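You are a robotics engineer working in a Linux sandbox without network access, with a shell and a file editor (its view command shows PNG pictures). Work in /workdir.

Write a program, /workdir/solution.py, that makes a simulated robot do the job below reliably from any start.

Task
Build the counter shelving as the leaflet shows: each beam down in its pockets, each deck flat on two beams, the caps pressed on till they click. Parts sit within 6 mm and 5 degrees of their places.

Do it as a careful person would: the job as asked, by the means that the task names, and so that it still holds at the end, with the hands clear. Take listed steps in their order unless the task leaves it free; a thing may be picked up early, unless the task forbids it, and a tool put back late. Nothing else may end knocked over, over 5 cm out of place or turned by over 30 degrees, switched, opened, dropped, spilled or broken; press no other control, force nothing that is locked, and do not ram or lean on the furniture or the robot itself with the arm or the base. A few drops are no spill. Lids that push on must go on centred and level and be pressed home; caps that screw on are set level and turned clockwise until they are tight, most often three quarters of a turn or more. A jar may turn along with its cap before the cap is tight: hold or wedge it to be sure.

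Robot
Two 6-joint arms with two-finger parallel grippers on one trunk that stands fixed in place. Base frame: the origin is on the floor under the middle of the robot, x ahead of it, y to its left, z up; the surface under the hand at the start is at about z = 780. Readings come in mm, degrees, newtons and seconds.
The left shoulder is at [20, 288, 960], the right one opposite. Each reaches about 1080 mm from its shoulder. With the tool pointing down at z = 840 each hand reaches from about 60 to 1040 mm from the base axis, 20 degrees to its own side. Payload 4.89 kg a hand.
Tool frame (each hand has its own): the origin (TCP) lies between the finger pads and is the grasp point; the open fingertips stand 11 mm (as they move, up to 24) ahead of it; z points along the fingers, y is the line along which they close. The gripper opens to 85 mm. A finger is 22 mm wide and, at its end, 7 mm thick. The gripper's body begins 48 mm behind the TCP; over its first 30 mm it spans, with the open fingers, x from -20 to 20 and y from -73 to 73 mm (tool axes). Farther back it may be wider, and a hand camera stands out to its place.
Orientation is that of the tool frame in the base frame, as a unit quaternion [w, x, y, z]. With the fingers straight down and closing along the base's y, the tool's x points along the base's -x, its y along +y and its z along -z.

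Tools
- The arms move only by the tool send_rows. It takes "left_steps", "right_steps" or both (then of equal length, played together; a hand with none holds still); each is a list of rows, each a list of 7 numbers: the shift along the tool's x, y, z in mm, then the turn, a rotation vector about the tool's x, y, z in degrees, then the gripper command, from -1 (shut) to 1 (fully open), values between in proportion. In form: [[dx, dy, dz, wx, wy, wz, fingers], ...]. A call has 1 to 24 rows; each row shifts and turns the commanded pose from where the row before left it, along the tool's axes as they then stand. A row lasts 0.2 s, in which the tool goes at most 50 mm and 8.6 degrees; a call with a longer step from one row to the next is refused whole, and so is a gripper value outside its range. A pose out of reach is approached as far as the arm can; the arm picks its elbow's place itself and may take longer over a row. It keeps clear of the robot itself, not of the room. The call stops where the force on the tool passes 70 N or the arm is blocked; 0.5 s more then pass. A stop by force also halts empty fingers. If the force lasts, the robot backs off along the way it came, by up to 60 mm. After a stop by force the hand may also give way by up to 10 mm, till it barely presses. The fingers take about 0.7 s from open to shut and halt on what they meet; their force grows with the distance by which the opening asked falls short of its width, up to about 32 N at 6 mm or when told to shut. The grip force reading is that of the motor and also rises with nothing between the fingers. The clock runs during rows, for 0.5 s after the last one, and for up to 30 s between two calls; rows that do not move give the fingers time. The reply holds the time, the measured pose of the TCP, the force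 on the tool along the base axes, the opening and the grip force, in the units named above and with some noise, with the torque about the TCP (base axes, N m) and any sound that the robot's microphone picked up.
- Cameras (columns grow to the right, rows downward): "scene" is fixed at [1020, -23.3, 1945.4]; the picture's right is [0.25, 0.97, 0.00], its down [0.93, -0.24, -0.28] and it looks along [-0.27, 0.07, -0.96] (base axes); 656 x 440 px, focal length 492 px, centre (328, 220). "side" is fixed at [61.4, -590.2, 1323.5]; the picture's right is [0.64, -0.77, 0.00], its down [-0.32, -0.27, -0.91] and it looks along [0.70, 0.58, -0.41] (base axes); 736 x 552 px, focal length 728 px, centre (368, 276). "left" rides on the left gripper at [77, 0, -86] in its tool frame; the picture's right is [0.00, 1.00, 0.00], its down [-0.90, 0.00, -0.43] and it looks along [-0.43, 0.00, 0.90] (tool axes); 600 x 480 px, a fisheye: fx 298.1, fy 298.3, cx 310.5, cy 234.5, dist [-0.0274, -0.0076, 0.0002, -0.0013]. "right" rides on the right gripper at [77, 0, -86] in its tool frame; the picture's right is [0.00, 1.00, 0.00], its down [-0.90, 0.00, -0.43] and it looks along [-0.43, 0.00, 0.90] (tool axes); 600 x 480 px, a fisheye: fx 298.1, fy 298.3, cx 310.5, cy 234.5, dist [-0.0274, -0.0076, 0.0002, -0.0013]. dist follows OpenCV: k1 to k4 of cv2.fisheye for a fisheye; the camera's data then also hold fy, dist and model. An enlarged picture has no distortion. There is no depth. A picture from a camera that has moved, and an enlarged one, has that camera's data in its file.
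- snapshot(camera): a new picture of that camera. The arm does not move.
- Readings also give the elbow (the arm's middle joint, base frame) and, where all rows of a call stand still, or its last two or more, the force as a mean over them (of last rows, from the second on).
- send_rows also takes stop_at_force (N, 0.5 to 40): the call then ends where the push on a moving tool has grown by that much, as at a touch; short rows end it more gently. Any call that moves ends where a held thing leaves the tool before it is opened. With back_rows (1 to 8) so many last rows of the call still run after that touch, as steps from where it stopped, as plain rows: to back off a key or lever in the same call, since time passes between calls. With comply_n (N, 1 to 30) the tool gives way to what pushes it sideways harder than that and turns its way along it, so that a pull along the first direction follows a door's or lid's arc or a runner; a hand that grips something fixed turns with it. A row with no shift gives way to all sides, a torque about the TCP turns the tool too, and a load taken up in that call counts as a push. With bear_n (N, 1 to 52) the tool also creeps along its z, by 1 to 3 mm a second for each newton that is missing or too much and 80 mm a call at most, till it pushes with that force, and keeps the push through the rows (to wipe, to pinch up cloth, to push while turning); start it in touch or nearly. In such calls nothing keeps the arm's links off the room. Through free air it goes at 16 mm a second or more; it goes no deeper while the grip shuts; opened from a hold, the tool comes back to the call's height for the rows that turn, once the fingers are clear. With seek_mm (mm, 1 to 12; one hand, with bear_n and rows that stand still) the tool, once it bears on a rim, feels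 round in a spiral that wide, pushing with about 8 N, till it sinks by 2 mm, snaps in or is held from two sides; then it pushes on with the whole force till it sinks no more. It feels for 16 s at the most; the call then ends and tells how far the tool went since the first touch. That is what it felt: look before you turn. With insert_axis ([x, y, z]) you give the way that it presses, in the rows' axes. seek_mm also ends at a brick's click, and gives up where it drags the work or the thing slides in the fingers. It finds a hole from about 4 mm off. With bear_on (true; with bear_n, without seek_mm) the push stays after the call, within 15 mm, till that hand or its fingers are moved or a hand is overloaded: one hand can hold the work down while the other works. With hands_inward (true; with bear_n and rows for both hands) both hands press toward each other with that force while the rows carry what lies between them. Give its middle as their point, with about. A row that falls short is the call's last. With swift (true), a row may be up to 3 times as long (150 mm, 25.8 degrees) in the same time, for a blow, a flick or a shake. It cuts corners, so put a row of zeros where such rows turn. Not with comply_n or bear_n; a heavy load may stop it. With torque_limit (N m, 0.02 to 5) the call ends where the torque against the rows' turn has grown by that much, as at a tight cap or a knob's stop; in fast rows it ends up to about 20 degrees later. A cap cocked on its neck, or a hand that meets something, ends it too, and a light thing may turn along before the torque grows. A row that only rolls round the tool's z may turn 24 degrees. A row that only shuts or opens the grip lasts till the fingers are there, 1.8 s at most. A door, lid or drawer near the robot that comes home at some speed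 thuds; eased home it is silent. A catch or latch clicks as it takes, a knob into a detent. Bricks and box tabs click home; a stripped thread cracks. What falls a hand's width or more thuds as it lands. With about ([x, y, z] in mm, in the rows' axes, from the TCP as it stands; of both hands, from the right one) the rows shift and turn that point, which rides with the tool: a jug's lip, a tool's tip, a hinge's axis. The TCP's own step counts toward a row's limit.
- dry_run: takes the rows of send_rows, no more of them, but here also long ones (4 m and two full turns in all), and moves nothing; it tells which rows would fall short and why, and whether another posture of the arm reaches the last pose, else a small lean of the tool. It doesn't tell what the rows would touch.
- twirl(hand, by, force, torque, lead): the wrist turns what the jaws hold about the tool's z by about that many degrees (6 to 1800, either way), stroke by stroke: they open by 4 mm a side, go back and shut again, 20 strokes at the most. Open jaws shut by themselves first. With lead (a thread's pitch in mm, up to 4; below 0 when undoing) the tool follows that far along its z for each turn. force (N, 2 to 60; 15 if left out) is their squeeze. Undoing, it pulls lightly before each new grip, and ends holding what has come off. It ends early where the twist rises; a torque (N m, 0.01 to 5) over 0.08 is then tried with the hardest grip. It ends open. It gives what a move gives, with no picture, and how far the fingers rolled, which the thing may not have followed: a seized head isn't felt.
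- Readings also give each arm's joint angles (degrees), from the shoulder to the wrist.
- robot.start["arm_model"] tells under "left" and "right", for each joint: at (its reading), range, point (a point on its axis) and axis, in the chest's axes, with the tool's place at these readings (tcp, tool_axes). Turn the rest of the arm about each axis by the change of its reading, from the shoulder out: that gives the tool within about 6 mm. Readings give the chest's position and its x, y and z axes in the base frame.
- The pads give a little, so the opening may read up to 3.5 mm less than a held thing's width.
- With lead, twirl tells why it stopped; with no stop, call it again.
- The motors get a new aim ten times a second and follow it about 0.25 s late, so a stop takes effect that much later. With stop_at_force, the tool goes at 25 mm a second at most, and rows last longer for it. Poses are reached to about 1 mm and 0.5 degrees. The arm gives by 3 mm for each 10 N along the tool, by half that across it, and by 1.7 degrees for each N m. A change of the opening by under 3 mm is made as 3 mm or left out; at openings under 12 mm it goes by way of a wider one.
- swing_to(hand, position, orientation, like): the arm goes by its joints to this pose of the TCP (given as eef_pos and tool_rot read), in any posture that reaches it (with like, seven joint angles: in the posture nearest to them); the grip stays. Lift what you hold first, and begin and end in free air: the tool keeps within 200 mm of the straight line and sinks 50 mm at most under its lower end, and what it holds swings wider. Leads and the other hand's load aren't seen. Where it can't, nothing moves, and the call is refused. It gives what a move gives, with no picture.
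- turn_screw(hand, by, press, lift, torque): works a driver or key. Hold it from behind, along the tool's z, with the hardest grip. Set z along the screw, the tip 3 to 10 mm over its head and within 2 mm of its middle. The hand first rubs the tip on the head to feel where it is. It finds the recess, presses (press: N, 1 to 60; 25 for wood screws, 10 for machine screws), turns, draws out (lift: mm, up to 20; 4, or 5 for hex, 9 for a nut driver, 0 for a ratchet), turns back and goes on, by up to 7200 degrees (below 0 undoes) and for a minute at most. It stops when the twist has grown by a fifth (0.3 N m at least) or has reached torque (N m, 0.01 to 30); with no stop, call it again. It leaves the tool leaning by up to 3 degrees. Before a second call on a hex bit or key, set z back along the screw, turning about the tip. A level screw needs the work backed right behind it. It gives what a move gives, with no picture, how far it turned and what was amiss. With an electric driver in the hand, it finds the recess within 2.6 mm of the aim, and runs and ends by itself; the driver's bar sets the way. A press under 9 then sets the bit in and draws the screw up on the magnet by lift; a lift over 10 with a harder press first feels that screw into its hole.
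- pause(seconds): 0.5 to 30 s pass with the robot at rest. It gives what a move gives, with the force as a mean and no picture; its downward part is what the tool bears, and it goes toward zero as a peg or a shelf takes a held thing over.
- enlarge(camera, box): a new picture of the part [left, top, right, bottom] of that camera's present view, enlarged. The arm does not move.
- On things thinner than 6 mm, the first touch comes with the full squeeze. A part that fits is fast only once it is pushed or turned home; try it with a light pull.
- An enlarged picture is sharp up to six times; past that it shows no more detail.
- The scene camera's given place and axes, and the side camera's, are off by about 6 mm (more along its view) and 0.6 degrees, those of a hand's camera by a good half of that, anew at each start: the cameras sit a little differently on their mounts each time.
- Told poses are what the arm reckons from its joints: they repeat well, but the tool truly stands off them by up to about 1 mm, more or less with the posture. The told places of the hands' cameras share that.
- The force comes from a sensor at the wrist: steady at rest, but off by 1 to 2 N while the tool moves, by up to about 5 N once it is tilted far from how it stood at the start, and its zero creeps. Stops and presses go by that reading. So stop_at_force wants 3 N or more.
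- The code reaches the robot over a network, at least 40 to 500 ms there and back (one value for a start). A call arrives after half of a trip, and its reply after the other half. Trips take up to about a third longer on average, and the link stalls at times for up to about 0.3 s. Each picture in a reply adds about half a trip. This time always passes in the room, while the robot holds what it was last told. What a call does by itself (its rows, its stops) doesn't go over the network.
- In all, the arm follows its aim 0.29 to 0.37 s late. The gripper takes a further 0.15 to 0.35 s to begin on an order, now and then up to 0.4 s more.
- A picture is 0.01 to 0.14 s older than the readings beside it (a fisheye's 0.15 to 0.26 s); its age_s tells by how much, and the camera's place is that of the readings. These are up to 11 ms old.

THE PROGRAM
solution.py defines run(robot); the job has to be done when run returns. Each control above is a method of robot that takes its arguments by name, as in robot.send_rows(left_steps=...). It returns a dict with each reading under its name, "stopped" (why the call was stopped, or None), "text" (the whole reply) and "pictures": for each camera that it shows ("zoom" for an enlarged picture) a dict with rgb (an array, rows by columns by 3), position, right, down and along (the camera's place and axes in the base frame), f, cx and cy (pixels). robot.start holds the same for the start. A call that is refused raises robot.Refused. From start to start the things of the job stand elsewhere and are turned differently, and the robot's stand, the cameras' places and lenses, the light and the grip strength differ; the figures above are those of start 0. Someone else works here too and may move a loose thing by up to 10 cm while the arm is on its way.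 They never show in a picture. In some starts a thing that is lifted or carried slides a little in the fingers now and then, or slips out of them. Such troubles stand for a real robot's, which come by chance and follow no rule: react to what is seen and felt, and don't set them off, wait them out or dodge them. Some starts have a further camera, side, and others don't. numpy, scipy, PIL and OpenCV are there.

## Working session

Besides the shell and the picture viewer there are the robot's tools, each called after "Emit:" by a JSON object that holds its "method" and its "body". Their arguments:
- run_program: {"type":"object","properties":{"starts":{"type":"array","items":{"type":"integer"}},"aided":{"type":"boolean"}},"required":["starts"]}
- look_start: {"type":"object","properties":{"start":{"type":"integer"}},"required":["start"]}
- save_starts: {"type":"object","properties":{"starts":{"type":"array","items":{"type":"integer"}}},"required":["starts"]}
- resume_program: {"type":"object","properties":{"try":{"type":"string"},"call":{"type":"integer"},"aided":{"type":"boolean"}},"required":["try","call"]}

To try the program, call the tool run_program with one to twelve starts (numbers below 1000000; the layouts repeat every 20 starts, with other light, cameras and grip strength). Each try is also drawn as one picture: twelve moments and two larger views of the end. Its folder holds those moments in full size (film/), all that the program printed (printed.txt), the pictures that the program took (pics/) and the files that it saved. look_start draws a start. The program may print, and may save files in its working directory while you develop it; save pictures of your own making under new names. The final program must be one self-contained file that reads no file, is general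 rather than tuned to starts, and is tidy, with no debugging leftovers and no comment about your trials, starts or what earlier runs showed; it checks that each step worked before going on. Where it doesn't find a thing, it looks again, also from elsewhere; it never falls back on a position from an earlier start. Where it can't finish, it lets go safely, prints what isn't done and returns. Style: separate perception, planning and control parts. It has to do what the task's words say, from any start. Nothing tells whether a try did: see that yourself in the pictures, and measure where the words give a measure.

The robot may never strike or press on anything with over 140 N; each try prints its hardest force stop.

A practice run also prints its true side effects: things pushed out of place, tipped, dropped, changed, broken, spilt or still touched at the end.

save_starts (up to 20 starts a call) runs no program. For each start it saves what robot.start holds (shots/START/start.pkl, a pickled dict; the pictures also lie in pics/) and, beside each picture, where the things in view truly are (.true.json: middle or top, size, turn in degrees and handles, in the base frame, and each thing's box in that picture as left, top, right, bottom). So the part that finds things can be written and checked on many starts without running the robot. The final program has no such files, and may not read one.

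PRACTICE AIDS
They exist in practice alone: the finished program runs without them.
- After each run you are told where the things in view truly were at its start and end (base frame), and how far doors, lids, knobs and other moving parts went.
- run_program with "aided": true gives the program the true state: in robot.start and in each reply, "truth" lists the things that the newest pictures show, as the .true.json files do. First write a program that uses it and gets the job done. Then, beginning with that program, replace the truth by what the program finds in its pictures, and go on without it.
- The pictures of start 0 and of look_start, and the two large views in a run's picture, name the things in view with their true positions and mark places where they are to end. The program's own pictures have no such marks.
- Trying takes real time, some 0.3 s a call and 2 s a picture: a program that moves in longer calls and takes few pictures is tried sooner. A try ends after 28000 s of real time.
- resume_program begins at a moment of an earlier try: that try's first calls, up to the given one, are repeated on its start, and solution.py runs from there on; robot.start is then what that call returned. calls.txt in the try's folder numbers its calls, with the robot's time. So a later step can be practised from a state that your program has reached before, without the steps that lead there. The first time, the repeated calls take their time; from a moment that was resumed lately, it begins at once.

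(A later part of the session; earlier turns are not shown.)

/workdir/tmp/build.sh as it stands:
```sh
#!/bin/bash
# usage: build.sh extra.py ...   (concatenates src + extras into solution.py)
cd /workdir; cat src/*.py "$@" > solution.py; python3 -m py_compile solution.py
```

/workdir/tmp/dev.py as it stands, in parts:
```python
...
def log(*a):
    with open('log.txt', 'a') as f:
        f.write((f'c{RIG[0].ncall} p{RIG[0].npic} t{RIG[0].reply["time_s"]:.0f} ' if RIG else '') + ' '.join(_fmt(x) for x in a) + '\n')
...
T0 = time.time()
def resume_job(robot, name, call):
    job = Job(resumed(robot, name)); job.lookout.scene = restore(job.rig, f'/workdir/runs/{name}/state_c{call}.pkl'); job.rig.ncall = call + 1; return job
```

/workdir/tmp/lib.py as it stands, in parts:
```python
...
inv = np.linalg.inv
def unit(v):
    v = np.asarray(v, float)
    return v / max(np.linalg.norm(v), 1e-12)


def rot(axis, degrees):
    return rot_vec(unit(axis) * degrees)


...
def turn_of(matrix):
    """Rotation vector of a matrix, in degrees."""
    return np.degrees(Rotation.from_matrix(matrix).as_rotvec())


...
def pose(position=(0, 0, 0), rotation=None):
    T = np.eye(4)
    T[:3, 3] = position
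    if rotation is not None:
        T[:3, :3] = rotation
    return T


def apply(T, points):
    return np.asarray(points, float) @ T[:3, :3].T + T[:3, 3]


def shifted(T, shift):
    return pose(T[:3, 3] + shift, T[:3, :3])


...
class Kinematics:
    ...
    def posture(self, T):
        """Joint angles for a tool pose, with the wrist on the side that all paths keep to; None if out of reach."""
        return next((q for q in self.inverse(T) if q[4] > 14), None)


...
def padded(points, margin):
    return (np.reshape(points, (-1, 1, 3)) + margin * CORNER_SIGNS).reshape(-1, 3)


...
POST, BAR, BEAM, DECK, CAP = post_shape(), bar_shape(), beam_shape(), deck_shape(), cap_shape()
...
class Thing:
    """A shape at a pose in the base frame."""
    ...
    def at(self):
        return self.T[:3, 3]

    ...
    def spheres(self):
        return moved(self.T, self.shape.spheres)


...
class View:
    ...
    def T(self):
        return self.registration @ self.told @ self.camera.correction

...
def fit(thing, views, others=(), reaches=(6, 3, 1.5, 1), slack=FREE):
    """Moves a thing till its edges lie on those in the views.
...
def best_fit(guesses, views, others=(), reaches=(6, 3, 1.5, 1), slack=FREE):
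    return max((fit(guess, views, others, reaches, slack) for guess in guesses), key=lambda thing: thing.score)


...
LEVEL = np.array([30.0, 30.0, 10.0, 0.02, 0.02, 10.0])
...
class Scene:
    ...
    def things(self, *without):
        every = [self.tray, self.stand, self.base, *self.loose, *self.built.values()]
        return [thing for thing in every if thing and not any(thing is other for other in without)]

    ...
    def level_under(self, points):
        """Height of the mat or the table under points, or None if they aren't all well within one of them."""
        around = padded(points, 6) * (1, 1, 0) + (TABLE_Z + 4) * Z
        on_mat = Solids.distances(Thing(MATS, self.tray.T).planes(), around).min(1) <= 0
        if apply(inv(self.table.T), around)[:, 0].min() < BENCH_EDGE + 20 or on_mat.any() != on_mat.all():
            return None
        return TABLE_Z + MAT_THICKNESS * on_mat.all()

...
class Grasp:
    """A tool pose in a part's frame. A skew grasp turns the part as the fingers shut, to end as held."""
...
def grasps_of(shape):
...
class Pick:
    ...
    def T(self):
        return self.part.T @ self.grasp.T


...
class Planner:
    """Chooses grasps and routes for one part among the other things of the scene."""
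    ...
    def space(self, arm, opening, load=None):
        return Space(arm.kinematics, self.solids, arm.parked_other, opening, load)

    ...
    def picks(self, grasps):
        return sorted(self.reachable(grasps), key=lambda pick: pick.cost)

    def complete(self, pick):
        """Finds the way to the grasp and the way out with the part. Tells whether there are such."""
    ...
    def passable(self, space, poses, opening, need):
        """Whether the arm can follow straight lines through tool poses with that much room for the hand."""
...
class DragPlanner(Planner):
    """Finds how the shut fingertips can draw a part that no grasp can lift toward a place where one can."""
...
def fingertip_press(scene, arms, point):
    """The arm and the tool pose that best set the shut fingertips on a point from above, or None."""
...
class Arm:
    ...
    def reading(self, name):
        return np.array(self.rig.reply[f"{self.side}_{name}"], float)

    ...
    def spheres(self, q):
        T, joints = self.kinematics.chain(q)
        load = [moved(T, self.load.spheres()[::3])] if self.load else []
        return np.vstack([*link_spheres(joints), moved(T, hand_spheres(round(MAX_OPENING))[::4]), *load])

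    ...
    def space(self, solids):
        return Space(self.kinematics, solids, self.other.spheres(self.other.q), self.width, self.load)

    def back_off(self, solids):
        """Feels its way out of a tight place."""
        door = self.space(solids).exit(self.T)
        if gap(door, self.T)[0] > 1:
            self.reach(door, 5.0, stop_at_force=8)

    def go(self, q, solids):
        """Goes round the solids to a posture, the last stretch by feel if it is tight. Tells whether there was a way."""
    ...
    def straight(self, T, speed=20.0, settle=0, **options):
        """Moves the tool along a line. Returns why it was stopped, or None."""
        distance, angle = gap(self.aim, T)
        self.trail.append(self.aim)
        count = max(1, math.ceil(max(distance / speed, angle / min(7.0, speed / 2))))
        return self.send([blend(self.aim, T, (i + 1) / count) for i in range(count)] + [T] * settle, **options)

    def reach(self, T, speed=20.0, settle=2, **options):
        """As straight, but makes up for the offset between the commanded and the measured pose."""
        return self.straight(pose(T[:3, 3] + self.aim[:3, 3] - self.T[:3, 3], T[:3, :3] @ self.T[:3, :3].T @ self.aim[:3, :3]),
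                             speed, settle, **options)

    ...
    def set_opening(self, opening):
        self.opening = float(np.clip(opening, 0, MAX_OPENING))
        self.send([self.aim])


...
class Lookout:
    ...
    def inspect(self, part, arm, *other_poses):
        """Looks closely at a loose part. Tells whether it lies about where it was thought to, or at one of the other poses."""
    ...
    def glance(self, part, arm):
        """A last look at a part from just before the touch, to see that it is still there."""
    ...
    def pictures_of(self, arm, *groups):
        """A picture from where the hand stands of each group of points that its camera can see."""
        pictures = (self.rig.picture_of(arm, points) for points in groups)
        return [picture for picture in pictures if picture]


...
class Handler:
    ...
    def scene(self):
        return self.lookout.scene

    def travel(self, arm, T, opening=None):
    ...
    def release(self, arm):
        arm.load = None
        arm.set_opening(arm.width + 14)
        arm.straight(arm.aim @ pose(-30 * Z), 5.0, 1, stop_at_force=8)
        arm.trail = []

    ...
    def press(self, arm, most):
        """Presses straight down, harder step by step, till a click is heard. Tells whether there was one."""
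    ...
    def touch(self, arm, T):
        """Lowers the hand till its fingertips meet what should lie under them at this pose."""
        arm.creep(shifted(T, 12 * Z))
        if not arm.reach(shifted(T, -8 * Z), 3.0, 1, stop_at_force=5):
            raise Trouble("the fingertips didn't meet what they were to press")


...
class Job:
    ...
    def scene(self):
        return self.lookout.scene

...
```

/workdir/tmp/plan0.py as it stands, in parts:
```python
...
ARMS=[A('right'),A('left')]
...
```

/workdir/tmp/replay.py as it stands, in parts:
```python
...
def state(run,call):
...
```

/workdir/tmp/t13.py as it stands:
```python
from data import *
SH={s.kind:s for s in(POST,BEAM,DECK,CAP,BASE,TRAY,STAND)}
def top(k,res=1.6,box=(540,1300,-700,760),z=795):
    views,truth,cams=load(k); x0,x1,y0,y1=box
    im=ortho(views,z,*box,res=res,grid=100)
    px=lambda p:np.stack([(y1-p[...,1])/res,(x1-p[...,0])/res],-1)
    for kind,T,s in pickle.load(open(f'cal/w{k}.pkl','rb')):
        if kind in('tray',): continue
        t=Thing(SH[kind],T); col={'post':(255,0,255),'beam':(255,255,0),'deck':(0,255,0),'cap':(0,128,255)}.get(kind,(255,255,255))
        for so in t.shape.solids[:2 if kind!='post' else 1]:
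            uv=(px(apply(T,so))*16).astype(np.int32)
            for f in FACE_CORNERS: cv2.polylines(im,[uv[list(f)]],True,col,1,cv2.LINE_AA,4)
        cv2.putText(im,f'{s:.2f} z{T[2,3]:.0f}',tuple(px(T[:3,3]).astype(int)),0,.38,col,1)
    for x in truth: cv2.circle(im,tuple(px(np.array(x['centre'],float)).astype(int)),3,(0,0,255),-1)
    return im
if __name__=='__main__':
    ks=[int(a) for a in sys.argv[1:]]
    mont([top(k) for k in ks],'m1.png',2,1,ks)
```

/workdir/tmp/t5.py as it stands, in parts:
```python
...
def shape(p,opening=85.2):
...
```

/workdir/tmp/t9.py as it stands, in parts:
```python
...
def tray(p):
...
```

View /workdir/tmp/m1.png

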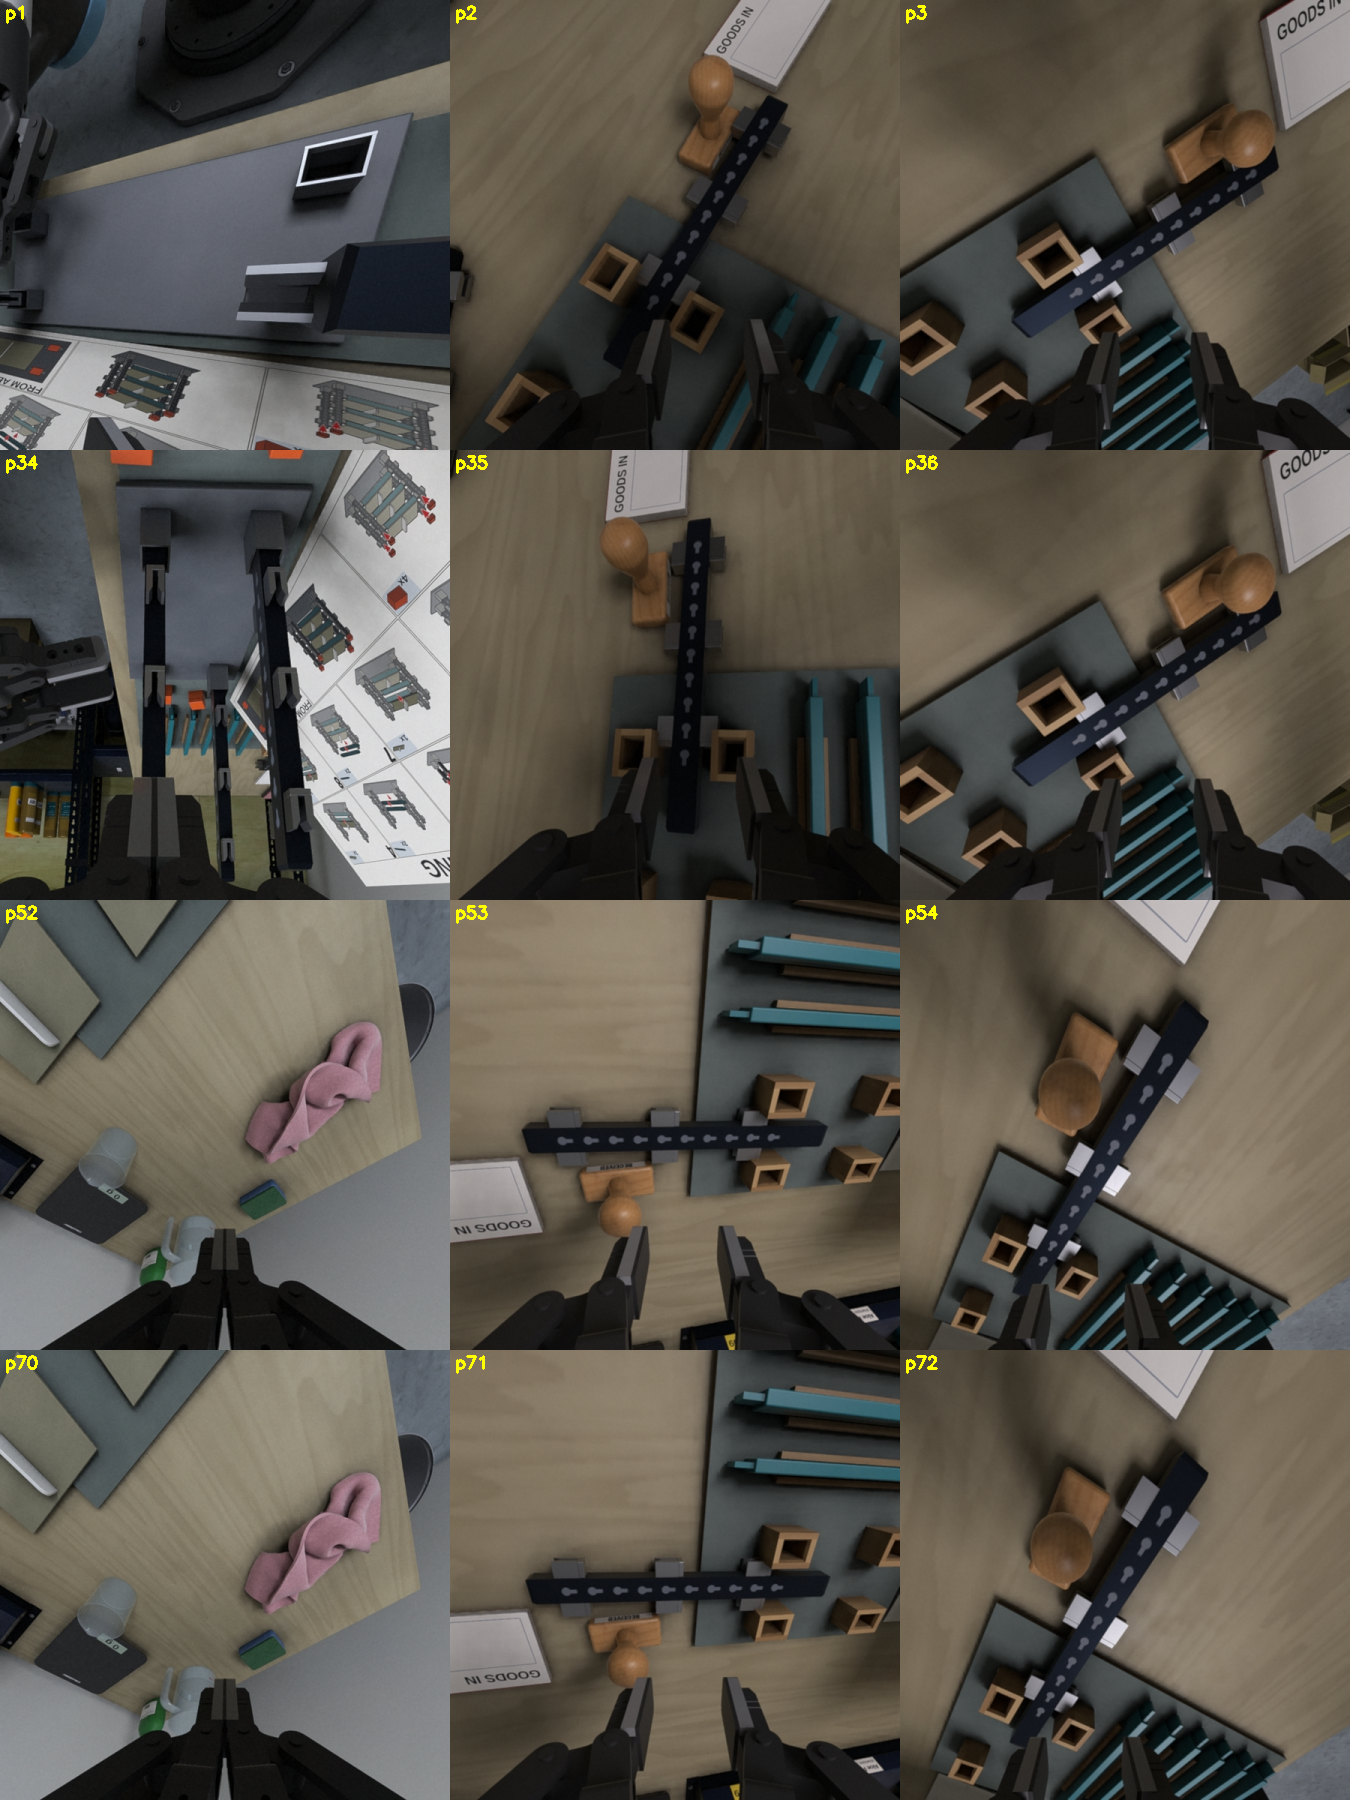

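```bash
cd /workdir; sed -n 60,130p src/c_shapes.py; sed -n 185,220p src/c_shapes.py
```

```text
    def __init__(self, kind, solids, spacing=6.0, symmetries=None):
        self.kind, self.solids, self.spacing = kind, np.array(solids), spacing
        self.planes = np.array([planes_of(c) for c in solids])
        self.symmetries = [pose(rotation=R) for R in symmetries or (np.eye(3), rot(Z, 180))]
        self.edges = np.zeros((0, 20))
        self.spheres, self.coloured = np.zeros((0, 4)), slice(None)

    def line(self, a, b, face, other, out, contrast, outline, detail=0.0):
        a, b = np.asarray(a, float), np.asarray(b, float)
        count = max(1, round(np.linalg.norm(b - a) / self.spacing))
        rows = [[*(a + (b - a) * (i + 0.5) / count), *unit(b - a), *face, *other, *unit(out), *contrast, outline, detail]
                for i in range(count)]
        self.edges = np.vstack([self.edges, rows])

    def outline(self, corners, contrast, shortest=3.5, without=(), creases=False):
        normals = planes_of(corners)[:, :3]
        for i, j in itertools.combinations(range(6), 2):
            ends = corners[sorted(set(FACE_CORNERS[i]) & set(FACE_CORNERS[j]))]
            if len(ends) == 2 and np.linalg.norm(ends[1] - ends[0]) >= shortest and not {i, j} & set(without):
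                self.line(*ends, normals[i], normals[j], normals[i] + normals[j], contrast, True)
                if creases:
                    self.line(*ends, normals[i], normals[j], normals[i] + normals[j], ANY, False)

    def patch(self, points, normal, contrast, detail=0.0, closed=True, hole=False):
        """The border of a flat patch; detail is its least size, for views too coarse to show it."""
        points = np.asarray(points, float)
        for a, b in list(zip(points, np.roll(points, -1, 0)))[:None if closed else -1]:
            out = np.cross(b - a, normal)
            out *= math.copysign(1, out @ (a - points.mean(0))) * (-1 if hole else 1)
            self.line(a, b, normal, normal, out, contrast, False, detail)


POST_LENGTH, POCKET_FLOOR, POCKET_HEIGHT, LEVEL_PITCH = 250.0, 62.0, 18.0, 75.0
SOCKET_X, SOCKET_Y, SOCKET_DEPTH, PLATE_THICKNESS, MAT_THICKNESS = 40.0, 110.0, 34.0, 8.0, 8.0
BEAM_HEIGHT, DECK_CLEAT, CAP_HEIGHT, CAP_ROOF = 22.0, 7.0, 18.0, 5.5


def post_shape():
    """Origin in the middle, z toward the top end, x toward the pockets."""
    pockets = [block((10 * s, 22 * s), (-6, 6), (-67 + LEVEL_PITCH * k, -45 + LEVEL_PITCH * k))
               for k in range(3) for s in (-1, 1)]
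    shape = Shape("post", [box(10, 7, (-125, 125))] + pockets, 7.0)
    shape.outline(box(10, 7, (-122.5, 122.5)), DARK, without=(4, 5))
    shape.outline(tapered((9, 6), (10, 7), (-125, -122.5)), DARK)
    shape.outline(tapered((10, 7), (9, 6), (122.5, 125)), DARK)
    for pocket in pockets:
        shape.outline(pocket, ANY)
    for side, k in itertools.product((-1, 1), range(10)):
        z, y = -73.0 + 19 * k, 7.0 * side
        head = [(3.5 * math.sin(a), y, z - 3.5 * math.cos(a)) for a in np.radians([45, 135, 225, 315])]
        shape.patch(np.array(head) * [1.29, 1, 1.29] - [0, 0, 0.29 * z], side * Y, LIGHT, 5.0, closed=False)
        shape.line((-1.5, y, z - 7.6), (1.5, y, z - 7.6), side * Y, side * Y, -Z, LIGHT, False, 3.0)
    shape.spheres = np.vstack([fill(shape.solids[0], 7)] + [fill(p, 6) for p in pockets])
    shape.coloured = np.abs(shape.spheres[:, 0]) < 10
    return shape


def glossy_post_shape(post):
    """A post's edges as they show from low over the bench, where its top mirrors the light."""
    shape = Shape("post", post.solids, 3.5)
    for piece in (box(9.8, 6.8, (-124.8, 124.8)), *post.solids[1:]):
        shape.outline(piece, ANY, creases=True)
    return shape


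def bar_shape():
    """A post's long edges alone."""
    shape = Shape("post", [box(10, 7, (-125, 125))], 12.0)
    shape.outline(box(10, 7, (-108, 108)), DARK, without=(4, 5))
    return shape

    mats.append(block((front, bay), (-inner, inner), (-MAT_THICKNESS, 0)))
    rails = [box(2, 60, (0, 8)) + (-42.5 + 33.06 * k + s * 7.3, -329.5, 0) for k in range(6) for s in (-1, 1)]
    holders = [box(13.5, 16.3, (0, 30)) + (x, y, 0) for x in (175, 242.5) for y in (-274.3, -374.2)]
    shape = Shape("tray", mats + rails + holders, 23.0, [np.eye(3)])
    rim = [(front, -outer), (back, -outer), (back, -inner), (bay, -inner), (bay, inner), (back, inner), (back, outer), (front, outer)]
    for a, b in zip(rim, rim[1:] + rim[:1]):
        out = unit(np.cross((*np.subtract(b, a), 0), Z))
        for z, face in ((0, Z), (-MAT_THICKNESS, -Z)):
            shape.line((*a, z), (*b, z), face, out, out, 0.8 * TEAL + 0.3 * DARK, True)
    shape.spacing = 7.0
    for holder in holders:
        shape.outline(holder, ORANGE)
    return shape


STAND_HALF_WIDTH, STAND_PANEL, STAND_FOLD = 210.0, 299.0, rot(Y, -60.4)


def stand_shape():
    """The leaflet's stand. Origin in the middle of its fold, x along its foot plate."""
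    panel = block((0, STAND_PANEL), (-STAND_HALF_WIDTH, STAND_HALF_WIDTH), (-3, 0)) @ STAND_FOLD.T + 2.5 * Z
    plate = block((0, 192), (-STAND_HALF_WIDTH, STAND_HALF_WIDTH), (-1, 3))
    gusset = np.array([(x, y, z) for pair in (((0, 0), (120, 208)), ((183, 0), (123, 208))) for y in (-1.5, 1.5) for x, z in pair])
    shape = Shape("stand", [panel, plate, gusset + 126 * Y, gusset - 126 * Y], 14.0, [np.eye(3)])
    shape.outline(panel, LIGHT)
    shape.outline(plate, LIGHT)
    return shape


POST, BAR, BEAM, DECK, CAP = post_shape(), bar_shape(), beam_shape(), deck_shape(), cap_shape()
BASE, TRAY, STAND, GLOSSY_POST = base_shape(), tray_shape(), stand_shape(), glossy_post_shape(POST)
LENGTHS = {POST: Z, BEAM: X}
MATS, FITTINGS = Shape("mats", TRAY.solids[:3]), Shape("fittings", TRAY.solids[3:])

MAX_OPENING = 85.0
CAMERA_MOUNT = pose((77, 0, -86), np.column_stack([Y, (-0.9027, 0, -0.4303), (-0.4303, 0, 0.9027)]))
```

```bash
cd /workdir/tmp; export OMP_NUM_THREADS=1; cat > w19.py <<'E'
from replay import *
sc,cams=state('030_start105',99); p=min((t for t in sc.loose if t.shape is POST), key=lambda t: t.at[1])
print(p.T.round(2), sc.tray.T.round(2))
Grasp.firm=lambda s,p: True
pl=Planner(sc,p,ARMS)
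for k in pl.picks([g for g in grasps_of(POST) if g.spot[2]>40])[:20]:
    pl.complete(k); print(k.grasp.spot,k.grasp.width,round(k.cost,1),k.back,k.T[:3,2].round(2))
for y in range(-400,0,40):
    print(y,[x for x in range(620,920,20) if sc.level_under(np.array([x,y,788.]))==788 and fingertip_press(sc,[a for a in ARMS if a.side=='left'],np.array([x,y,788.]))])
E
python3 w19.py
```

```text
[[   1.      0.     -0.    866.87]
 [  -0.     -0.01   -1.   -395.88]
 [  -0.      1.     -0.01  798.08]
 [   0.      0.      0.      1.  ]] [[  1.    -0.    -0.   658.22]
 [  0.     1.     0.    50.72]
 [  0.    -0.     1.   788.27]
 [  0.     0.     0.     1.  ]]
-400 []
-360 []
-320 []
-280 []
-240 []
-200 []Traceback (most recent call last):
  File "/workdir/tmp/w19.py", line 9, in <module>
    print(y,[x for x in range(620,920,20) if sc.level_under(np.array([x,y,788.]))==788 and fingertip_press(sc,[a for a in ARMS if a.side=='left'],np.array([x,y,788.]))])
                                                                                           ~~~~~~~~~~~~~~~^^^^^^^^^^^^^^^^^^^^^^^^^^^^^^^^^^^^^^^^^^^^^^^^^^^^^^^^^^^^^
  File "/workdir/tmp/lib.py", line 2051, in fingertip_press
    options.append((comfort_cost(q, arm.kinematics) + 0.01 * sweep(arm.resting, q) + scene.failure_cost(T), arm, T))
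                                                                   ^^^^^^^^^^^
AttributeError: 'A' object has no attribute 'resting'
```

```bash
cd /workdir/tmp; export OMP_NUM_THREADS=1; cat plan0.py | head -30; cat > w19.py <<'E'
from replay import *
sc,cams=state('030_start105',99); p=min((t for t in sc.loose if t.shape is POST), key=lambda t: t.at[1])
for a in ARMS: a.resting=np.zeros(6)
pl=Planner(sc,p,ARMS)
for k in pl.picks([g for g in grasps_of(POST)])[:10]:
    pl.complete(k); print(k.grasp.spot,k.grasp.width,round(k.cost,1),k.back,k.T[:3,2].round(2))
for y in range(-400,0,40):
    print(y,[x for x in range(620,920,20) if sc.level_under(np.array([x,y,788.]))==788 and fingertip_press(sc,[a for a in ARMS if a.side=='left'],np.array([x,y,788.]))])
print([ (t.shape.kind,t.at.round()) for t in sc.things()])
E
python3 w19.py
```

```text
from data import *
from t13 import SH
START=pickle.load(open('/workdir/shots/0/start.pkl','rb'))
class A:
    def __init__(s,side):
        s.side=side; s.kinematics=Kinematics(side,START); s.shoulder=s.kinematics.base*s.kinematics.flip
    def parked(s):
        T=pose((400,-450*s.kinematics.flip[1],1150),np.diag([-1.,1,-1])); q=next(q for q in s.kinematics.inverse(T) if q[4]>14)
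        return np.vstack([*link_spheres(s.kinematics.chain(q)[1]),moved(T,hand_spheres(85))[::4]])
ARMS=[A('right'),A('left')]
ARMS[0].parked_other,ARMS[1].parked_other=ARMS[1].parked(),ARMS[0].parked()
def scene_of(k):
    f=f'cal/c{k}.pkl'
    W=[Thing(SH[a],T,s) for a,T,s in pickle.load(open(f'cal/w{k}.pkl','rb'))]
    W=[t for t in W if t.at[0]>560]
    if not os.path.exists(f):
        views,truth,cams=load(k); learn_table_tone(views); pickle.dump((Clutter(views,W,W[1]),truth),open(f,'wb'))
    sc=Scene(W[1],W[0],W[2]); sc.loose=W[3:]; sc.clutter,truth=pickle.load(open(f,'rb'))
    for x in truth:
        if 'ving post' in x['name'] and min(np.linalg.norm(t.at-x['centre']) for t in sc.loose)>20:
            sc.loose.append(Thing(POST,pose(x['centre'],rot(Z,x['yaw']+90)@LYING_POST)))
    sc.clutter.taken=sc.clutter.distance<0; sc.clutter.leave_out(sc.things())
    return sc
def say(t):
    R=t.T[:3,:3]; return f'{t.at.round().astype(int)} az{math.degrees(math.atan2(R[1,2],R[0,2])):.0f} el{math.degrees(math.asin(R[2,2])):.0f} roll{math.degrees(math.asin(min(1,abs(R[2,0])))):.0f}'
def job(k):
    sc=scene_of(k); msg=f'== {k} stand pitch {turn_of(sc.stand.T[:3,:3])[1]:.0f} y{sc.stand.at[1]:.0f}\n'; slots=leaflet()[0]
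    while slots:
        opts=[]; t0=time.time()
        for p in [t for t in sc.loose if t.shape is POST]:
[ -0.  -0. -10.] 20 42.0 [  0.11 -18.72  67.45] [-0.    0.27 -0.96]
[ -0.  -0. -10.] 20 42.0 [  0.11 -18.72  67.45] [-0.    0.27 -0.96]
[ -0.  -0. -10.] 20 42.4 [ 0.14 34.46 60.93] [-0.   -0.49 -0.87]
[ -0.  -0. -10.] 20 42.4 [ 0.14 34.46 60.93] [-0.   -0.49 -0.87]
[ -0.  -0. -19.] 20 43.8 [  0.08 -35.54  60.31] [-0.    0.51 -0.86]
[ -0.  -0. -19.] 20 43.8 [  0.08 -35.54  60.31] [-0.    0.51 -0.86]
[ -0.  -0. -10.] 20 44.5 [ 0.13 -0.62 70.  ] [-0.    0.01 -1.  ]
[ -0.  -0. -10.] 20 44.5 [ 0.13 -0.62 70.  ] [-0.    0.01 -1.  ]
[ -0.  -0. -10.] 20 45.0 [ 0.14 17.51 67.77] [-0.   -0.25 -0.97]
[ -0.  -0. -10.] 20 45.0 [ 0.14 17.51 67.77] [-0.   -0.25 -0.97]
-400 []
-360 []
-320 []
-280 []
-240 []
-200 []
-160 [620, 640]
-120 []
-80 []
-40 []
[('tray', array([658.,  51., 788.])), ('stand', array([741.,  54., 793.])), ('base', array([659.,  50., 797.])), ('post', array([ 867., -396.,  798.])), ('post', array([ 979., -166.,  789.])), ('beam', array([ 748., -279.,  799.])), ('beam', array([ 715., -279.,  799.])), ('beam', array([ 648., -279.,  799.])), ('beam', array([ 682., -279.,  799.])), ('beam', array([ 781., -279.,  799.])), ('beam', array([ 615., -278.,  800.])), ('deck', array([766., 376., 794.])), ('deck', array([958., 403., 791.])), ('deck', array([627., 382., 794.])), ('cap', array([ 635., -131.,  797.])), ('cap', array([ 683., -148.,  797.])), ('cap', array([701., 233., 797.])), ('cap', array([607., 225., 797.])), ('post', array([701., 160., 922.])), ('post', array([698., -60., 922.]))]
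```

```bash
cd /workdir; cat > tmp/e43.py <<'E'
def run(robot):
    job = resume_job(robot, '030_start105', 99); lo, h = job.lookout, job.handler; arm = job.rig.arms['right']; sc = job.scene
    part = min((t for t in job.scene.loose if t.shape is POST), key=lambda t: t.at[1])
    lo.inspect(part, arm)
    pl = Planner(job.scene, part, [arm]); picks = pl.picks(grasps_of(POST))
    for p in picks[:8]: pl.complete(p)
    pick = next(p for p in picks if p.back is not None and p.grasp.width == 20 and p.T[2, 2] > -0.9 and p.T[1, 2] < 0)
    h.travel(arm, shifted(pick.T, pick.back), pick.opening); lo.glance(part, arm); T = pick.T
    arm.reach(shifted(T, 28 * unit(pick.back)), 14.0); arm.reach(T, 5.0, stop_at_force=6); arm.set_opening(0)
    log('shut', arm.width, arm.force); S = arm.aim; T0 = arm.T; along = part.T[:3, 2]
    pivot = apply(part.T, (-20, 0, -61))
    def rel():
        views = lo.pictures_of(arm, padded(part.spheres()[:, :3], 60))
        g = Thing(POST, arm.T @ inv(T0) @ part.T)
        f = best_fit([g, part], views, sc.things(part), (6, 4, 2, 1), np.array([8, 1, 8, 0.5, 10, 0.5]))
        t = fit(sc.tray, views, sc.things(sc.tray, part) + [f], (6, 4, 2, 1), LEVEL)
        log('   post', f.score, inv(part.T) @ f.T, 'tray', t.score, apply(t.T @ inv(sc.tray.T), pivot) - pivot, turn_of((t.T @ inv(sc.tray.T))[:3, :3]))
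    rel()
    for d in range(2, 27, 2):
        G = pose(pivot + min(d, 6) * along) @ pose(rotation=rot(Z, -d)) @ pose(-pivot) @ S
        st = arm.straight(G, 3.0, 2)
        log('yaw', d, st, arm.T[:3, 3] - T0[:3, 3], turn_of((arm.T @ inv(T0))[:3, :3]), arm.force, arm.reading('wrist_torque'), arm.width)
        if d % 4 == 0: rel()
        if st or np.linalg.norm(arm.force) > 45: break
    arm.straight(arm.T, 5.0, 2); h.release(arm); rel()
E
tmp/build.sh tmp/dev.py tmp/e43.py
```

```text
(no output)
```

Emit:
{"method": "resume_program", "body": {"try": "030_start105", "call": 99}}

```text
start 105: the program crashed; ended at 248 s after 7 calls; force stops 0; side effects: none; picture: runs/034_start105/film.png
truly, at the start (base frame, mm): shelving post middle [855.0, -207.0, 913.0], turned -53.0 degrees; shelving post middle [972.0, -381.0, 787.0], turned 8.0 degrees; shelving post middle [865.0, -397.0, 798.0], turned -2.0 degrees; shelving post middle [978.0, -168.0, 789.0], turned 28.0 degrees; shelving beam middle [780.0, -280.0, 799.0], turned -90.0 degrees; shelving beam middle [747.0, -280.0, 799.0], turned -90.0 degrees; shelving beam middle [714.0, -280.0, 799.0], turned -90.0 degrees; shelving beam middle [681.0, -280.0, 799.0], turned -90.0 degrees; shelving beam middle [648.0, -280.0, 799.0], turned -90.0 degrees; shelving beam middle [615.0, -280.0, 799.0], turned -90.0 degrees; shelving deck middle [626.0, 381.0, 806.0], turned -78.0 degrees; shelving deck middle [765.0, 375.0, 806.0], turned -90.0 degrees; shelving deck middle [958.0, 402.0, 803.0], turned -7.0 degrees; post cap middle [606.0, 224.0, 797.0], turned -3.0 degrees; post cap middle [700.0, 232.0, 797.0], turned -90.0 degrees; post cap middle [635.0, -132.0, 797.0], turned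 -90.0 degrees
truly, at the end (base frame, mm): shelving post middle [701.0, 159.0, 921.0], turned -91.0 degrees; shelving post middle [698.0, -61.0, 921.0], turned 89.0 degrees; shelving post middle [866.0, -397.0, 797.0], turned 0.0 degrees; shelving post middle [978.0, -168.0, 789.0], turned 28.0 degrees; shelving beam middle [780.0, -280.0, 799.0], turned -90.0 degrees; shelving beam middle [747.0, -280.0, 799.0], turned -90.0 degrees; shelving beam middle [714.0, -280.0, 799.0], turned -90.0 degrees; shelving beam middle [681.0, -280.0, 799.0], turned -90.0 degrees; shelving beam middle [648.0, -280.0, 799.0], turned -90.0 degrees; shelving beam middle [615.0, -280.0, 799.0], turned -90.0 degrees; shelving deck middle [626.0, 381.0, 806.0], turned -78.0 degrees; shelving deck middle [765.0, 375.0, 806.0], turned -90.0 degrees; shelving deck middle [958.0, 402.0, 803.0], turned -7.0 degrees; post cap middle [606.0, 224.0, 797.0], turned -3.0 degrees; post cap middle [700.0, 232.0, 797.0], turned -90.0 degrees; post cap middle [635.0, -132.0, 797.0], turned -90.0 degrees
Traceback (most recent call last):
  File "solution.py", line 3171, in run
    pick = next(p for p in picks if p.back is not None and p.grasp.width == 20 and p.T[2, 2] > -0.9 and p.T[1, 2] < 0)
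StopIteration
```

```bash
cd /workdir; sed -i 's/for p in picks\[:8\]: pl.complete(p)/for p in picks[:20]: pl.complete(p); log(p.grasp.spot, p.T[:3, 2], p.cost, p.back)/; s/ and p.T\[2, 2\] > -0.9 and p.T\[1, 2\] < 0)/ and p.T[2, 2] > -0.9)/' tmp/e43.py; tmp/build.sh tmp/dev.py tmp/e43.py
```

```text
(no output)
```

Emit:
{"method": "resume_program", "body": {"try": "030_start105", "call": 99}}

```text
start 105: the program ran to its end; ended at 300 s after 38 calls; force stops 0; side effects: none; picture: runs/035_start105/film.png
truly, at the start (base frame, mm): shelving post middle [855.0, -207.0, 913.0], turned -53.0 degrees; shelving post middle [972.0, -381.0, 787.0], turned 8.0 degrees; shelving post middle [865.0, -397.0, 798.0], turned -2.0 degrees; shelving post middle [978.0, -168.0, 789.0], turned 28.0 degrees; shelving beam middle [780.0, -280.0, 799.0], turned -90.0 degrees; shelving beam middle [747.0, -280.0, 799.0], turned -90.0 degrees; shelving beam middle [714.0, -280.0, 799.0], turned -90.0 degrees; shelving beam middle [681.0, -280.0, 799.0], turned -90.0 degrees; shelving beam middle [648.0, -280.0, 799.0], turned -90.0 degrees; shelving beam middle [615.0, -280.0, 799.0], turned -90.0 degrees; shelving deck middle [626.0, 381.0, 806.0], turned -78.0 degrees; shelving deck middle [765.0, 375.0, 806.0], turned -90.0 degrees; shelving deck middle [958.0, 402.0, 803.0], turned -7.0 degrees; post cap middle [606.0, 224.0, 797.0], turned -3.0 degrees; post cap middle [700.0, 232.0, 797.0], turned -90.0 degrees; post cap middle [635.0, -132.0, 797.0], turned -90.0 degrees
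truly, at the end (base frame, mm): shelving post middle [699.0, 157.0, 921.0], turned -92.0 degrees; shelving post middle [693.0, -63.0, 921.0], turned 88.0 degrees; shelving post middle [856.0, -402.0, 795.0], turned -1.0 degrees; shelving post middle [976.0, -169.0, 789.0], turned 30.0 degrees; shelving beam middle [772.0, -283.0, 799.0], turned -91.0 degrees; shelving beam middle [739.0, -283.0, 799.0], turned -91.0 degrees; shelving beam middle [706.0, -282.0, 799.0], turned -91.0 degrees; shelving beam middle [673.0, -282.0, 799.0], turned -91.0 degrees; shelving beam middle [640.0, -281.0, 799.0], turned -91.0 degrees; shelving beam middle [607.0, -281.0, 799.0], turned -91.0 degrees; shelving deck middle [628.0, 380.0, 806.0], turned -79.0 degrees; shelving deck middle [767.0, 372.0, 806.0], turned -91.0 degrees; shelving deck middle [960.0, 398.0, 803.0], turned -6.0 degrees; post cap middle [606.0, 223.0, 797.0], turned -4.0 degrees; post cap middle [700.0, 230.0, 797.0], turned -91.0 degrees; post cap middle [629.0, -133.0, 797.0], turned -91.0 degrees
```

```bash
cd /workdir; cut -c1-220 runs/035_start105/log.txt
```

```text
c106 p2 t247 inspect post [866.9 -395.9 798.1] [0.70 0.68 0.67] [[0.78 0.44] [0.80 0.60] [0.60 177.5]]
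c106 p2 t247 [-0.00 -0.00 -10.0] [0.00 0.27 -0.96] 42.0 [-0.14 -19.1 67.3]
c106 p2 t247 [-0.00 -0.00 -10.0] [0.00 0.27 -0.96] 42.0 [-0.14 -19.1 67.3]
c106 p2 t247 [-0.00 -0.00 -10.0] [0.00 0.02 -1.00] 44.5 [-0.17 -1.06 70.0]
c106 p2 t247 [-0.00 -0.00 -10.0] [0.00 0.02 -1.00] 44.5 [-0.17 -1.06 70.0]
c106 p2 t247 [-0.00 -0.00 -10.0] [0.00 -0.24 -0.97] 45.0 [-0.18 17.1 67.9]
c106 p2 t247 [-0.00 -0.00 -10.0] [0.00 -0.24 -0.97] 45.0 [-0.18 17.1 67.9]
c106 p2 t247 [-0.00 -0.00 -10.0] [0.00 0.27 -0.96] 45.0 [-0.14 -19.1 67.3]
c106 p2 t247 [-0.00 -0.00 -10.0] [0.00 0.27 -0.96] 45.0 [-0.14 -19.1 67.3]
c106 p2 t247 [-0.00 -0.00 -10.0] [0.00 -0.49 -0.87] 45.4 [-0.19 34.1 61.1]
c106 p2 t247 [-0.00 -0.00 -10.0] [0.00 -0.49 -0.87] 45.4 [-0.19 34.1 61.1]
c106 p2 t247 [-0.00 -0.00 -19.0] [0.00 0.02 -1.00] 45.9 [-0.17 -1.06 70.0]
c106 p2 t247 [-0.00 -0.00 -19.0] [0.00 0.02 -1.00] 45.9 [-0.17 -1.06 70.0]
c106 p2 t247 [-0.00 -0.00 -19.0] [0.00 -0.24 -0.97] 46.3 [-0.18 17.1 67.9]
c106 p2 t247 [-0.00 -0.00 -19.0] [0.00 -0.24 -0.97] 46.3 [-0.18 17.1 67.9]
c106 p2 t247 [-0.00 -0.00 -19.0] [0.00 0.27 -0.96] 46.3 [-0.14 -19.1 67.3]
c106 p2 t247 [-0.00 -0.00 -19.0] [0.00 0.27 -0.96] 46.3 [-0.14 -19.1 67.3]
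c106 p2 t247 [-0.00 -0.00 -19.0] [0.00 -0.49 -0.87] 46.8 [-0.19 34.1 61.1]
c106 p2 t247 [-0.00 -0.00 -19.0] [0.00 -0.49 -0.87] 46.8 [-0.19 34.1 61.1]
c106 p2 t247 [-0.00 -0.00 -28.0] [0.00 0.02 -1.00] 47.2 [-0.17 -1.06 70.0]
c106 p2 t247 [-0.00 -0.00 -28.0] [0.00 0.02 -1.00] 47.2 [-0.17 -1.06 70.0]
c110 p3 t262 glance 0.80 136.1 [-0.12 -0.44 0.36] 0.22
c113 p3 t268 shut 19.9 [-0.50 0.10 1.10]
c114 p4 t268    post 0.69 [0.13 -0.17 0.27 0.04 0.15 0.01] tray 0.44 [-0.76 -1.23 0.41] [-0.00 -0.00 0.15]
c115 p4 t270 yaw 2 None [0.00 -0.20 -0.20] [0.32 0.15 -0.71] [4.90 7.60 1.10] [0.12 0.16 0.74] 19.9
c116 p4 t272 yaw 4 None [0.10 -0.40 -0.30] [0.34 0.01 -1.92] [9.00 12.5 1.20] [0.12 0.07 0.99] 20.4
c117 p5 t272    post 0.67 [0.15 -0.45 0.20 0.16 0.04 0.03] tray 0.42 [-0.62 -1.10 0.19] [-0.00 -0.00 0.18]
c118 p5 t274 yaw 6 None [-1.50 -1.70 -0.40] [0.50 -0.16 -3.89] [8.60 15.7 0.90] [0.14 0.09 0.96] 21.2
c119 p5 t276 yaw 8 None [-2.80 -2.80 -0.40] [0.56 -0.11 -5.99] [8.60 15.3 0.80] [0.07 -0.13 1.13] 22.1
c120 p6 t276    post 0.72 [-3.71 -1.05 3.12 0.42 -0.38 0.23] tray 0.42 [-3.97 -2.49 1.02] [-0.00 0.00 -0.08]
c121 p6 t278 yaw 10 None [-4.50 -4.00 -0.50] [0.53 -0.48 -8.08] [9.70 15.3 0.80] [-0.06 -0.15 1.06] 22.9
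c122 p6 t279 yaw 12 None [-5.50 -5.00 -0.40] [0.24 -0.75 -10.1] [10.2 12.7 0.80] [0.04 -0.25 1.12] 23.5
c123 p7 t279    post 0.45 [5.10 -0.12 2.75 -0.08 0.19 0.02] tray 0.37 [-6.57 -4.13 0.19] [-0.00 0.00 -0.61]
c124 p7 t282 yaw 14 None [-6.60 -5.70 -0.50] [0.38 -0.70 -11.9] [10.0 13.8 0.30] [-0.18 -0.32 1.17] 23.9
c125 p7 t283 yaw 16 None [-7.80 -6.70 -0.20] [0.15 -0.83 -13.7] [10.1 11.4 0.60] [-0.08 -0.36 1.16] 24.8
c126 p8 t283    post 0.27 [2.99 -0.10 -0.59 -0.01 1.03 0.00] tray 0.41 [-8.97 -4.57 0.69] [0.00 0.00 -0.77]
c127 p8 t285 yaw 18 None [-9.00 -7.70 0.40] [0.15 -1.24 -16.3] [12.0 8.70 1.60] [-0.03 -0.41 1.03] 24.8
c128 p8 t287 yaw 20 None [-9.60 -8.80 2.30] [0.31 -1.22 -18.5] [15.6 7.20 2.40] [-0.08 -0.47 0.81] 24.4
c129 p9 t287    post 0.37 [2.94 0.11 3.18 0.02 -0.10 -0.01] tray 0.35 [-10.2 -5.25 1.00] [-0.00 -0.00 -0.94]
c130 p9 t289 yaw 22 None [-10.4 -9.30 3.80] [0.06 -1.49 -20.9] [17.0 7.00 4.70] [-0.11 -0.53 0.75] 23.9
c131 p9 t291 yaw 24 None [-10.9 -9.60 4.20] [0.22 -1.82 -22.5] [18.7 4.60 6.10] [-0.20 -0.72 0.88] 23.9
c132 p10 t291    post 0.40 [1.09 -0.10 1.92 -0.02 0.14 0.01] tray 0.36 [-10.9 -5.27 1.10] [-0.00 -0.00 -0.98]
c133 p10 t293 yaw 26 None [-11.7 -9.80 6.40] [0.10 -2.31 -25.1] [21.1 5.00 10.1] [-0.10 -0.69 0.53] 22.9
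c137 p11 t299    post 0.35 [1.62 -0.05 -0.63 0.00 -1.74 -0.00] tray 0.36 [-9.15 -5.48 0.59] [0.00 -0.00 -0.81]
```

```bash
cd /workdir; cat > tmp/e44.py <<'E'
def run(robot):
    job = resume_job(robot, '030_start105', 99); lo, h = job.lookout, job.handler; arm = job.rig.arms['right']; sc = job.scene; helper = arm.other
    part = min((t for t in job.scene.loose if t.shape is POST), key=lambda t: t.at[1])
    lo.inspect(part, arm)
    pl = DragPlanner(job.scene, part, [arm]); s = np.sign(part.T[0, 0]); way = -s * unit(part.T[:3, 0] * (1, 1, 0))
    touches = []
    for z in (118, 113):
        touches += list(pl.touches(arm, apply(part.T, (10 * s, 0, z)), way, True))
    touches.sort(key=lambda t: t[0]); log('touches', len(touches), [(t[0], t[3][:3, 2]) for t in touches[:3]])
    _, _, before, T = next(t for t in touches if pl.passable(pl.space(arm, 0), [shifted(t[2], 25 * Z), t[2]], 0, 1))
    hold = next(p[1] for p in (fingertip_press(sc, [helper], np.array([x, y, 788.])) for x, y in ((640, -160), (620, -160), (640, -170), (620, -170))) if p)
    h.travel(arm, shifted(before, 25 * Z), 0)
    solids = sc.solids(); helper.back_off(solids); helper.set_opening(0)
    log('go', helper.go(helper.kinematics.posture(shifted(hold, 25 * Z)), solids)); h.touch(helper, hold); h.press(helper, 50)
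    pivot = apply(part.T, (0, 0, -61))
    def rel():
        views = lo.pictures_of(arm, padded(part.spheres()[:, :3], 60))
        f = best_fit([Thing(POST, pose(pivot) @ pose(rotation=rot(Z, -a)) @ pose(-pivot) @ part.T) for a in range(0, 20, 3)], views, sc.things(part), (6, 4, 2, 1), np.array([8, 1, 8, 0.5, 10, 0.5]))
        t = fit(sc.tray, views, sc.things(sc.tray, part) + [f], (6, 4, 2, 1), LEVEL)
        log('   post', f.score, inv(part.T) @ f.T, 'tray', t.score, apply(t.T @ inv(sc.tray.T), pivot) - pivot, turn_of((t.T @ inv(sc.tray.T))[:3, :3]))
    arm.reach(before, 3.0, 2, stop_at_force=4); S, T0 = arm.aim, arm.T
    for d in range(3, 49, 3):
        st = arm.straight(shifted(S, d * way), 3.0, 2)
        log('push', d, st, arm.T[:3, 3] - T0[:3, 3], arm.force, helper.force, helper.T[:3, 3] - hold[:3, 3])
        if d % 12 == 0: rel()
        if st or np.linalg.norm(arm.force) > 45: break
    arm.straight(shifted(arm.T, -3 * way + 25 * Z), 5.0, 2); helper.straight(shifted(helper.T, 30 * Z), 10.0, 1); rel()
E
tmp/build.sh tmp/dev.py tmp/e44.py
```

```text
(no output)
```

Emit:
{"method": "resume_program", "body": {"try": "030_start105", "call": 99}}

```text
start 105: the program ran to its end; ended at 329 s after 51 calls; force stops 0; side effects: none; picture: runs/036_start105/film.png
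truly, at the start (base frame, mm): shelving post middle [855.0, -207.0, 913.0], turned -53.0 degrees; shelving post middle [972.0, -381.0, 787.0], turned 8.0 degrees; shelving post middle [865.0, -397.0, 798.0], turned -2.0 degrees; shelving post middle [978.0, -168.0, 789.0], turned 28.0 degrees; shelving beam middle [780.0, -280.0, 799.0], turned -90.0 degrees; shelving beam middle [747.0, -280.0, 799.0], turned -90.0 degrees; shelving beam middle [714.0, -280.0, 799.0], turned -90.0 degrees; shelving beam middle [681.0, -280.0, 799.0], turned -90.0 degrees; shelving beam middle [648.0, -280.0, 799.0], turned -90.0 degrees; shelving beam middle [615.0, -280.0, 799.0], turned -90.0 degrees; shelving deck middle [626.0, 381.0, 806.0], turned -78.0 degrees; shelving deck middle [765.0, 375.0, 806.0], turned -90.0 degrees; shelving deck middle [958.0, 402.0, 803.0], turned -7.0 degrees; post cap middle [606.0, 224.0, 797.0], turned -3.0 degrees; post cap middle [700.0, 232.0, 797.0], turned -90.0 degrees; post cap middle [635.0, -132.0, 797.0], turned -90.0 degrees
truly, at the end (base frame, mm): shelving post middle [701.0, 159.0, 921.0], turned -91.0 degrees; shelving post middle [698.0, -61.0, 921.0], turned 89.0 degrees; shelving post middle [867.0, -397.0, 795.0], turned 0.0 degrees; shelving post middle [979.0, -168.0, 789.0], turned 28.0 degrees; shelving beam middle [781.0, -280.0, 799.0], turned -90.0 degrees; shelving beam middle [748.0, -280.0, 799.0], turned -90.0 degrees; shelving beam middle [715.0, -280.0, 799.0], turned -90.0 degrees; shelving beam middle [682.0, -280.0, 799.0], turned -90.0 degrees; shelving beam middle [649.0, -280.0, 799.0], turned -90.0 degrees; shelving beam middle [616.0, -280.0, 799.0], turned -90.0 degrees; shelving deck middle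 [626.0, 381.0, 806.0], turned -78.0 degrees; shelving deck middle [765.0, 375.0, 806.0], turned -90.0 degrees; shelving deck middle [958.0, 402.0, 803.0], turned -7.0 degrees; post cap middle [606.0, 224.0, 797.0], turned -3.0 degrees; post cap middle [700.0, 232.0, 797.0], turned -90.0 degrees; post cap middle [635.0, -132.0, 797.0], turned -90.0 degrees
```

```bash
cd /workdir; grep -v "  press" runs/036_start105/log.txt | cut -c1-220
```

```text
c106 p2 t247 inspect post [866.9 -395.9 798.1] [0.70 0.68 0.67] [[0.64 0.52] [0.65 0.74] [0.54 177.9]]
c106 p2 t247 touches 42 [[8.00 [0.46 -0.34 -0.82]] [8.00 [0.49 -0.30 -0.82]] [8.00 [0.51 -0.26 -0.82]]]
c113 p2 t273 go True
c128 p2 t299 push 3 None [-2.70 0.30 -0.20] [0.20 1.40 -0.20] [-12.4 11.4 52.0] [-0.50 -0.50 -0.16]
c129 p2 t300 push 6 None [-5.60 0.20 -0.20] [0.00 1.30 -0.10] [-12.0 11.3 51.8] [-0.40 -0.50 -0.16]
c130 p2 t302 push 9 None [-8.50 0.40 -0.60] [-0.10 1.50 0.20] [-12.1 11.4 51.7] [-0.40 -0.50 -0.16]
c131 p2 t303 push 12 None [-11.4 0.50 0.00] [-0.50 2.00 0.50] [-12.0 11.2 51.8] [-0.40 -0.60 -0.16]
c132 p3 t303    post 0.59 [0.80 0.01 -1.34 -0.00 0.88 -0.00] tray 0.00 [0.00 0.00 -0.00] [-0.00 -0.00 0.00]
c133 p3 t306 push 15 None [-14.5 0.00 -0.10] [-0.30 1.60 -0.30] [-11.8 11.1 51.8] [-0.40 -0.60 -0.16]
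c134 p3 t307 push 18 None [-17.5 0.40 -0.20] [0.90 1.80 1.60] [-11.8 11.0 51.6] [-0.40 -0.60 -0.16]
c135 p3 t308 push 21 None [-21.3 0.60 -0.10] [0.10 2.60 1.20] [-11.9 10.9 51.5] [-0.30 -0.60 -0.16]
c136 p3 t310 push 24 None [-22.6 0.50 -0.20] [4.70 2.40 0.90] [-12.0 10.9 51.8] [-0.30 -0.60 -0.16]
c137 p4 t310    post 0.47 [0.62 -0.01 -0.98 0.00 -0.63 -0.00] tray 0.00 [0.00 0.00 -0.00] [-0.00 -0.00 0.00]
c138 p4 t312 push 27 None [-26.1 0.70 2.30] [1.90 3.10 5.70] [-11.4 10.2 51.1] [-0.30 -0.60 -0.16]
c139 p4 t314 push 30 None [-29.3 0.10 2.20] [2.90 1.30 5.30] [-11.3 10.5 51.2] [-0.30 -0.70 -0.16]
c140 p4 t315 push 33 None [-32.4 0.30 2.00] [3.20 1.60 6.10] [-11.4 10.5 51.4] [-0.30 -0.70 -0.16]
c141 p4 t317 push 36 None [-34.8 0.30 2.20] [3.20 1.60 5.90] [-11.2 10.4 51.6] [-0.30 -0.70 -0.16]
c142 p5 t317    post 0.47 [-1.92 0.04 1.34 -0.02 -0.61 0.05] tray 0.00 [0.00 0.00 -0.00] [-0.00 -0.00 0.00]
c143 p5 t319 push 39 None [-38.2 0.40 2.10] [3.00 1.80 5.40] [-11.2 10.4 51.4] [-0.30 -0.70 -0.16]
c144 p5 t320 push 42 None [-41.2 0.40 2.00] [2.40 1.40 5.20] [-11.4 10.3 51.3] [-0.20 -0.70 -0.16]
c145 p5 t322 push 45 None [-43.8 0.40 2.10] [2.80 1.50 5.70] [-11.1 10.1 51.5] [-0.20 -0.70 -0.16]
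c146 p5 t324 push 48 None [-48.6 0.20 0.90] [0.60 1.80 1.10] [-11.3 10.4 51.6] [-0.20 -0.80 -0.16]
c147 p6 t324    post 0.35 [-6.92 0.05 -3.54 -0.04 -6.07 0.09] tray 0.00 [0.00 0.00 -0.00] [-0.00 -0.00 0.00]
c150 p7 t329    post 0.35 [-0.48 0.00 0.68 -0.00 -1.15 -0.00] tray 0.00 [0.00 0.00 -0.00] [-0.00 -0.00 0.00]
```

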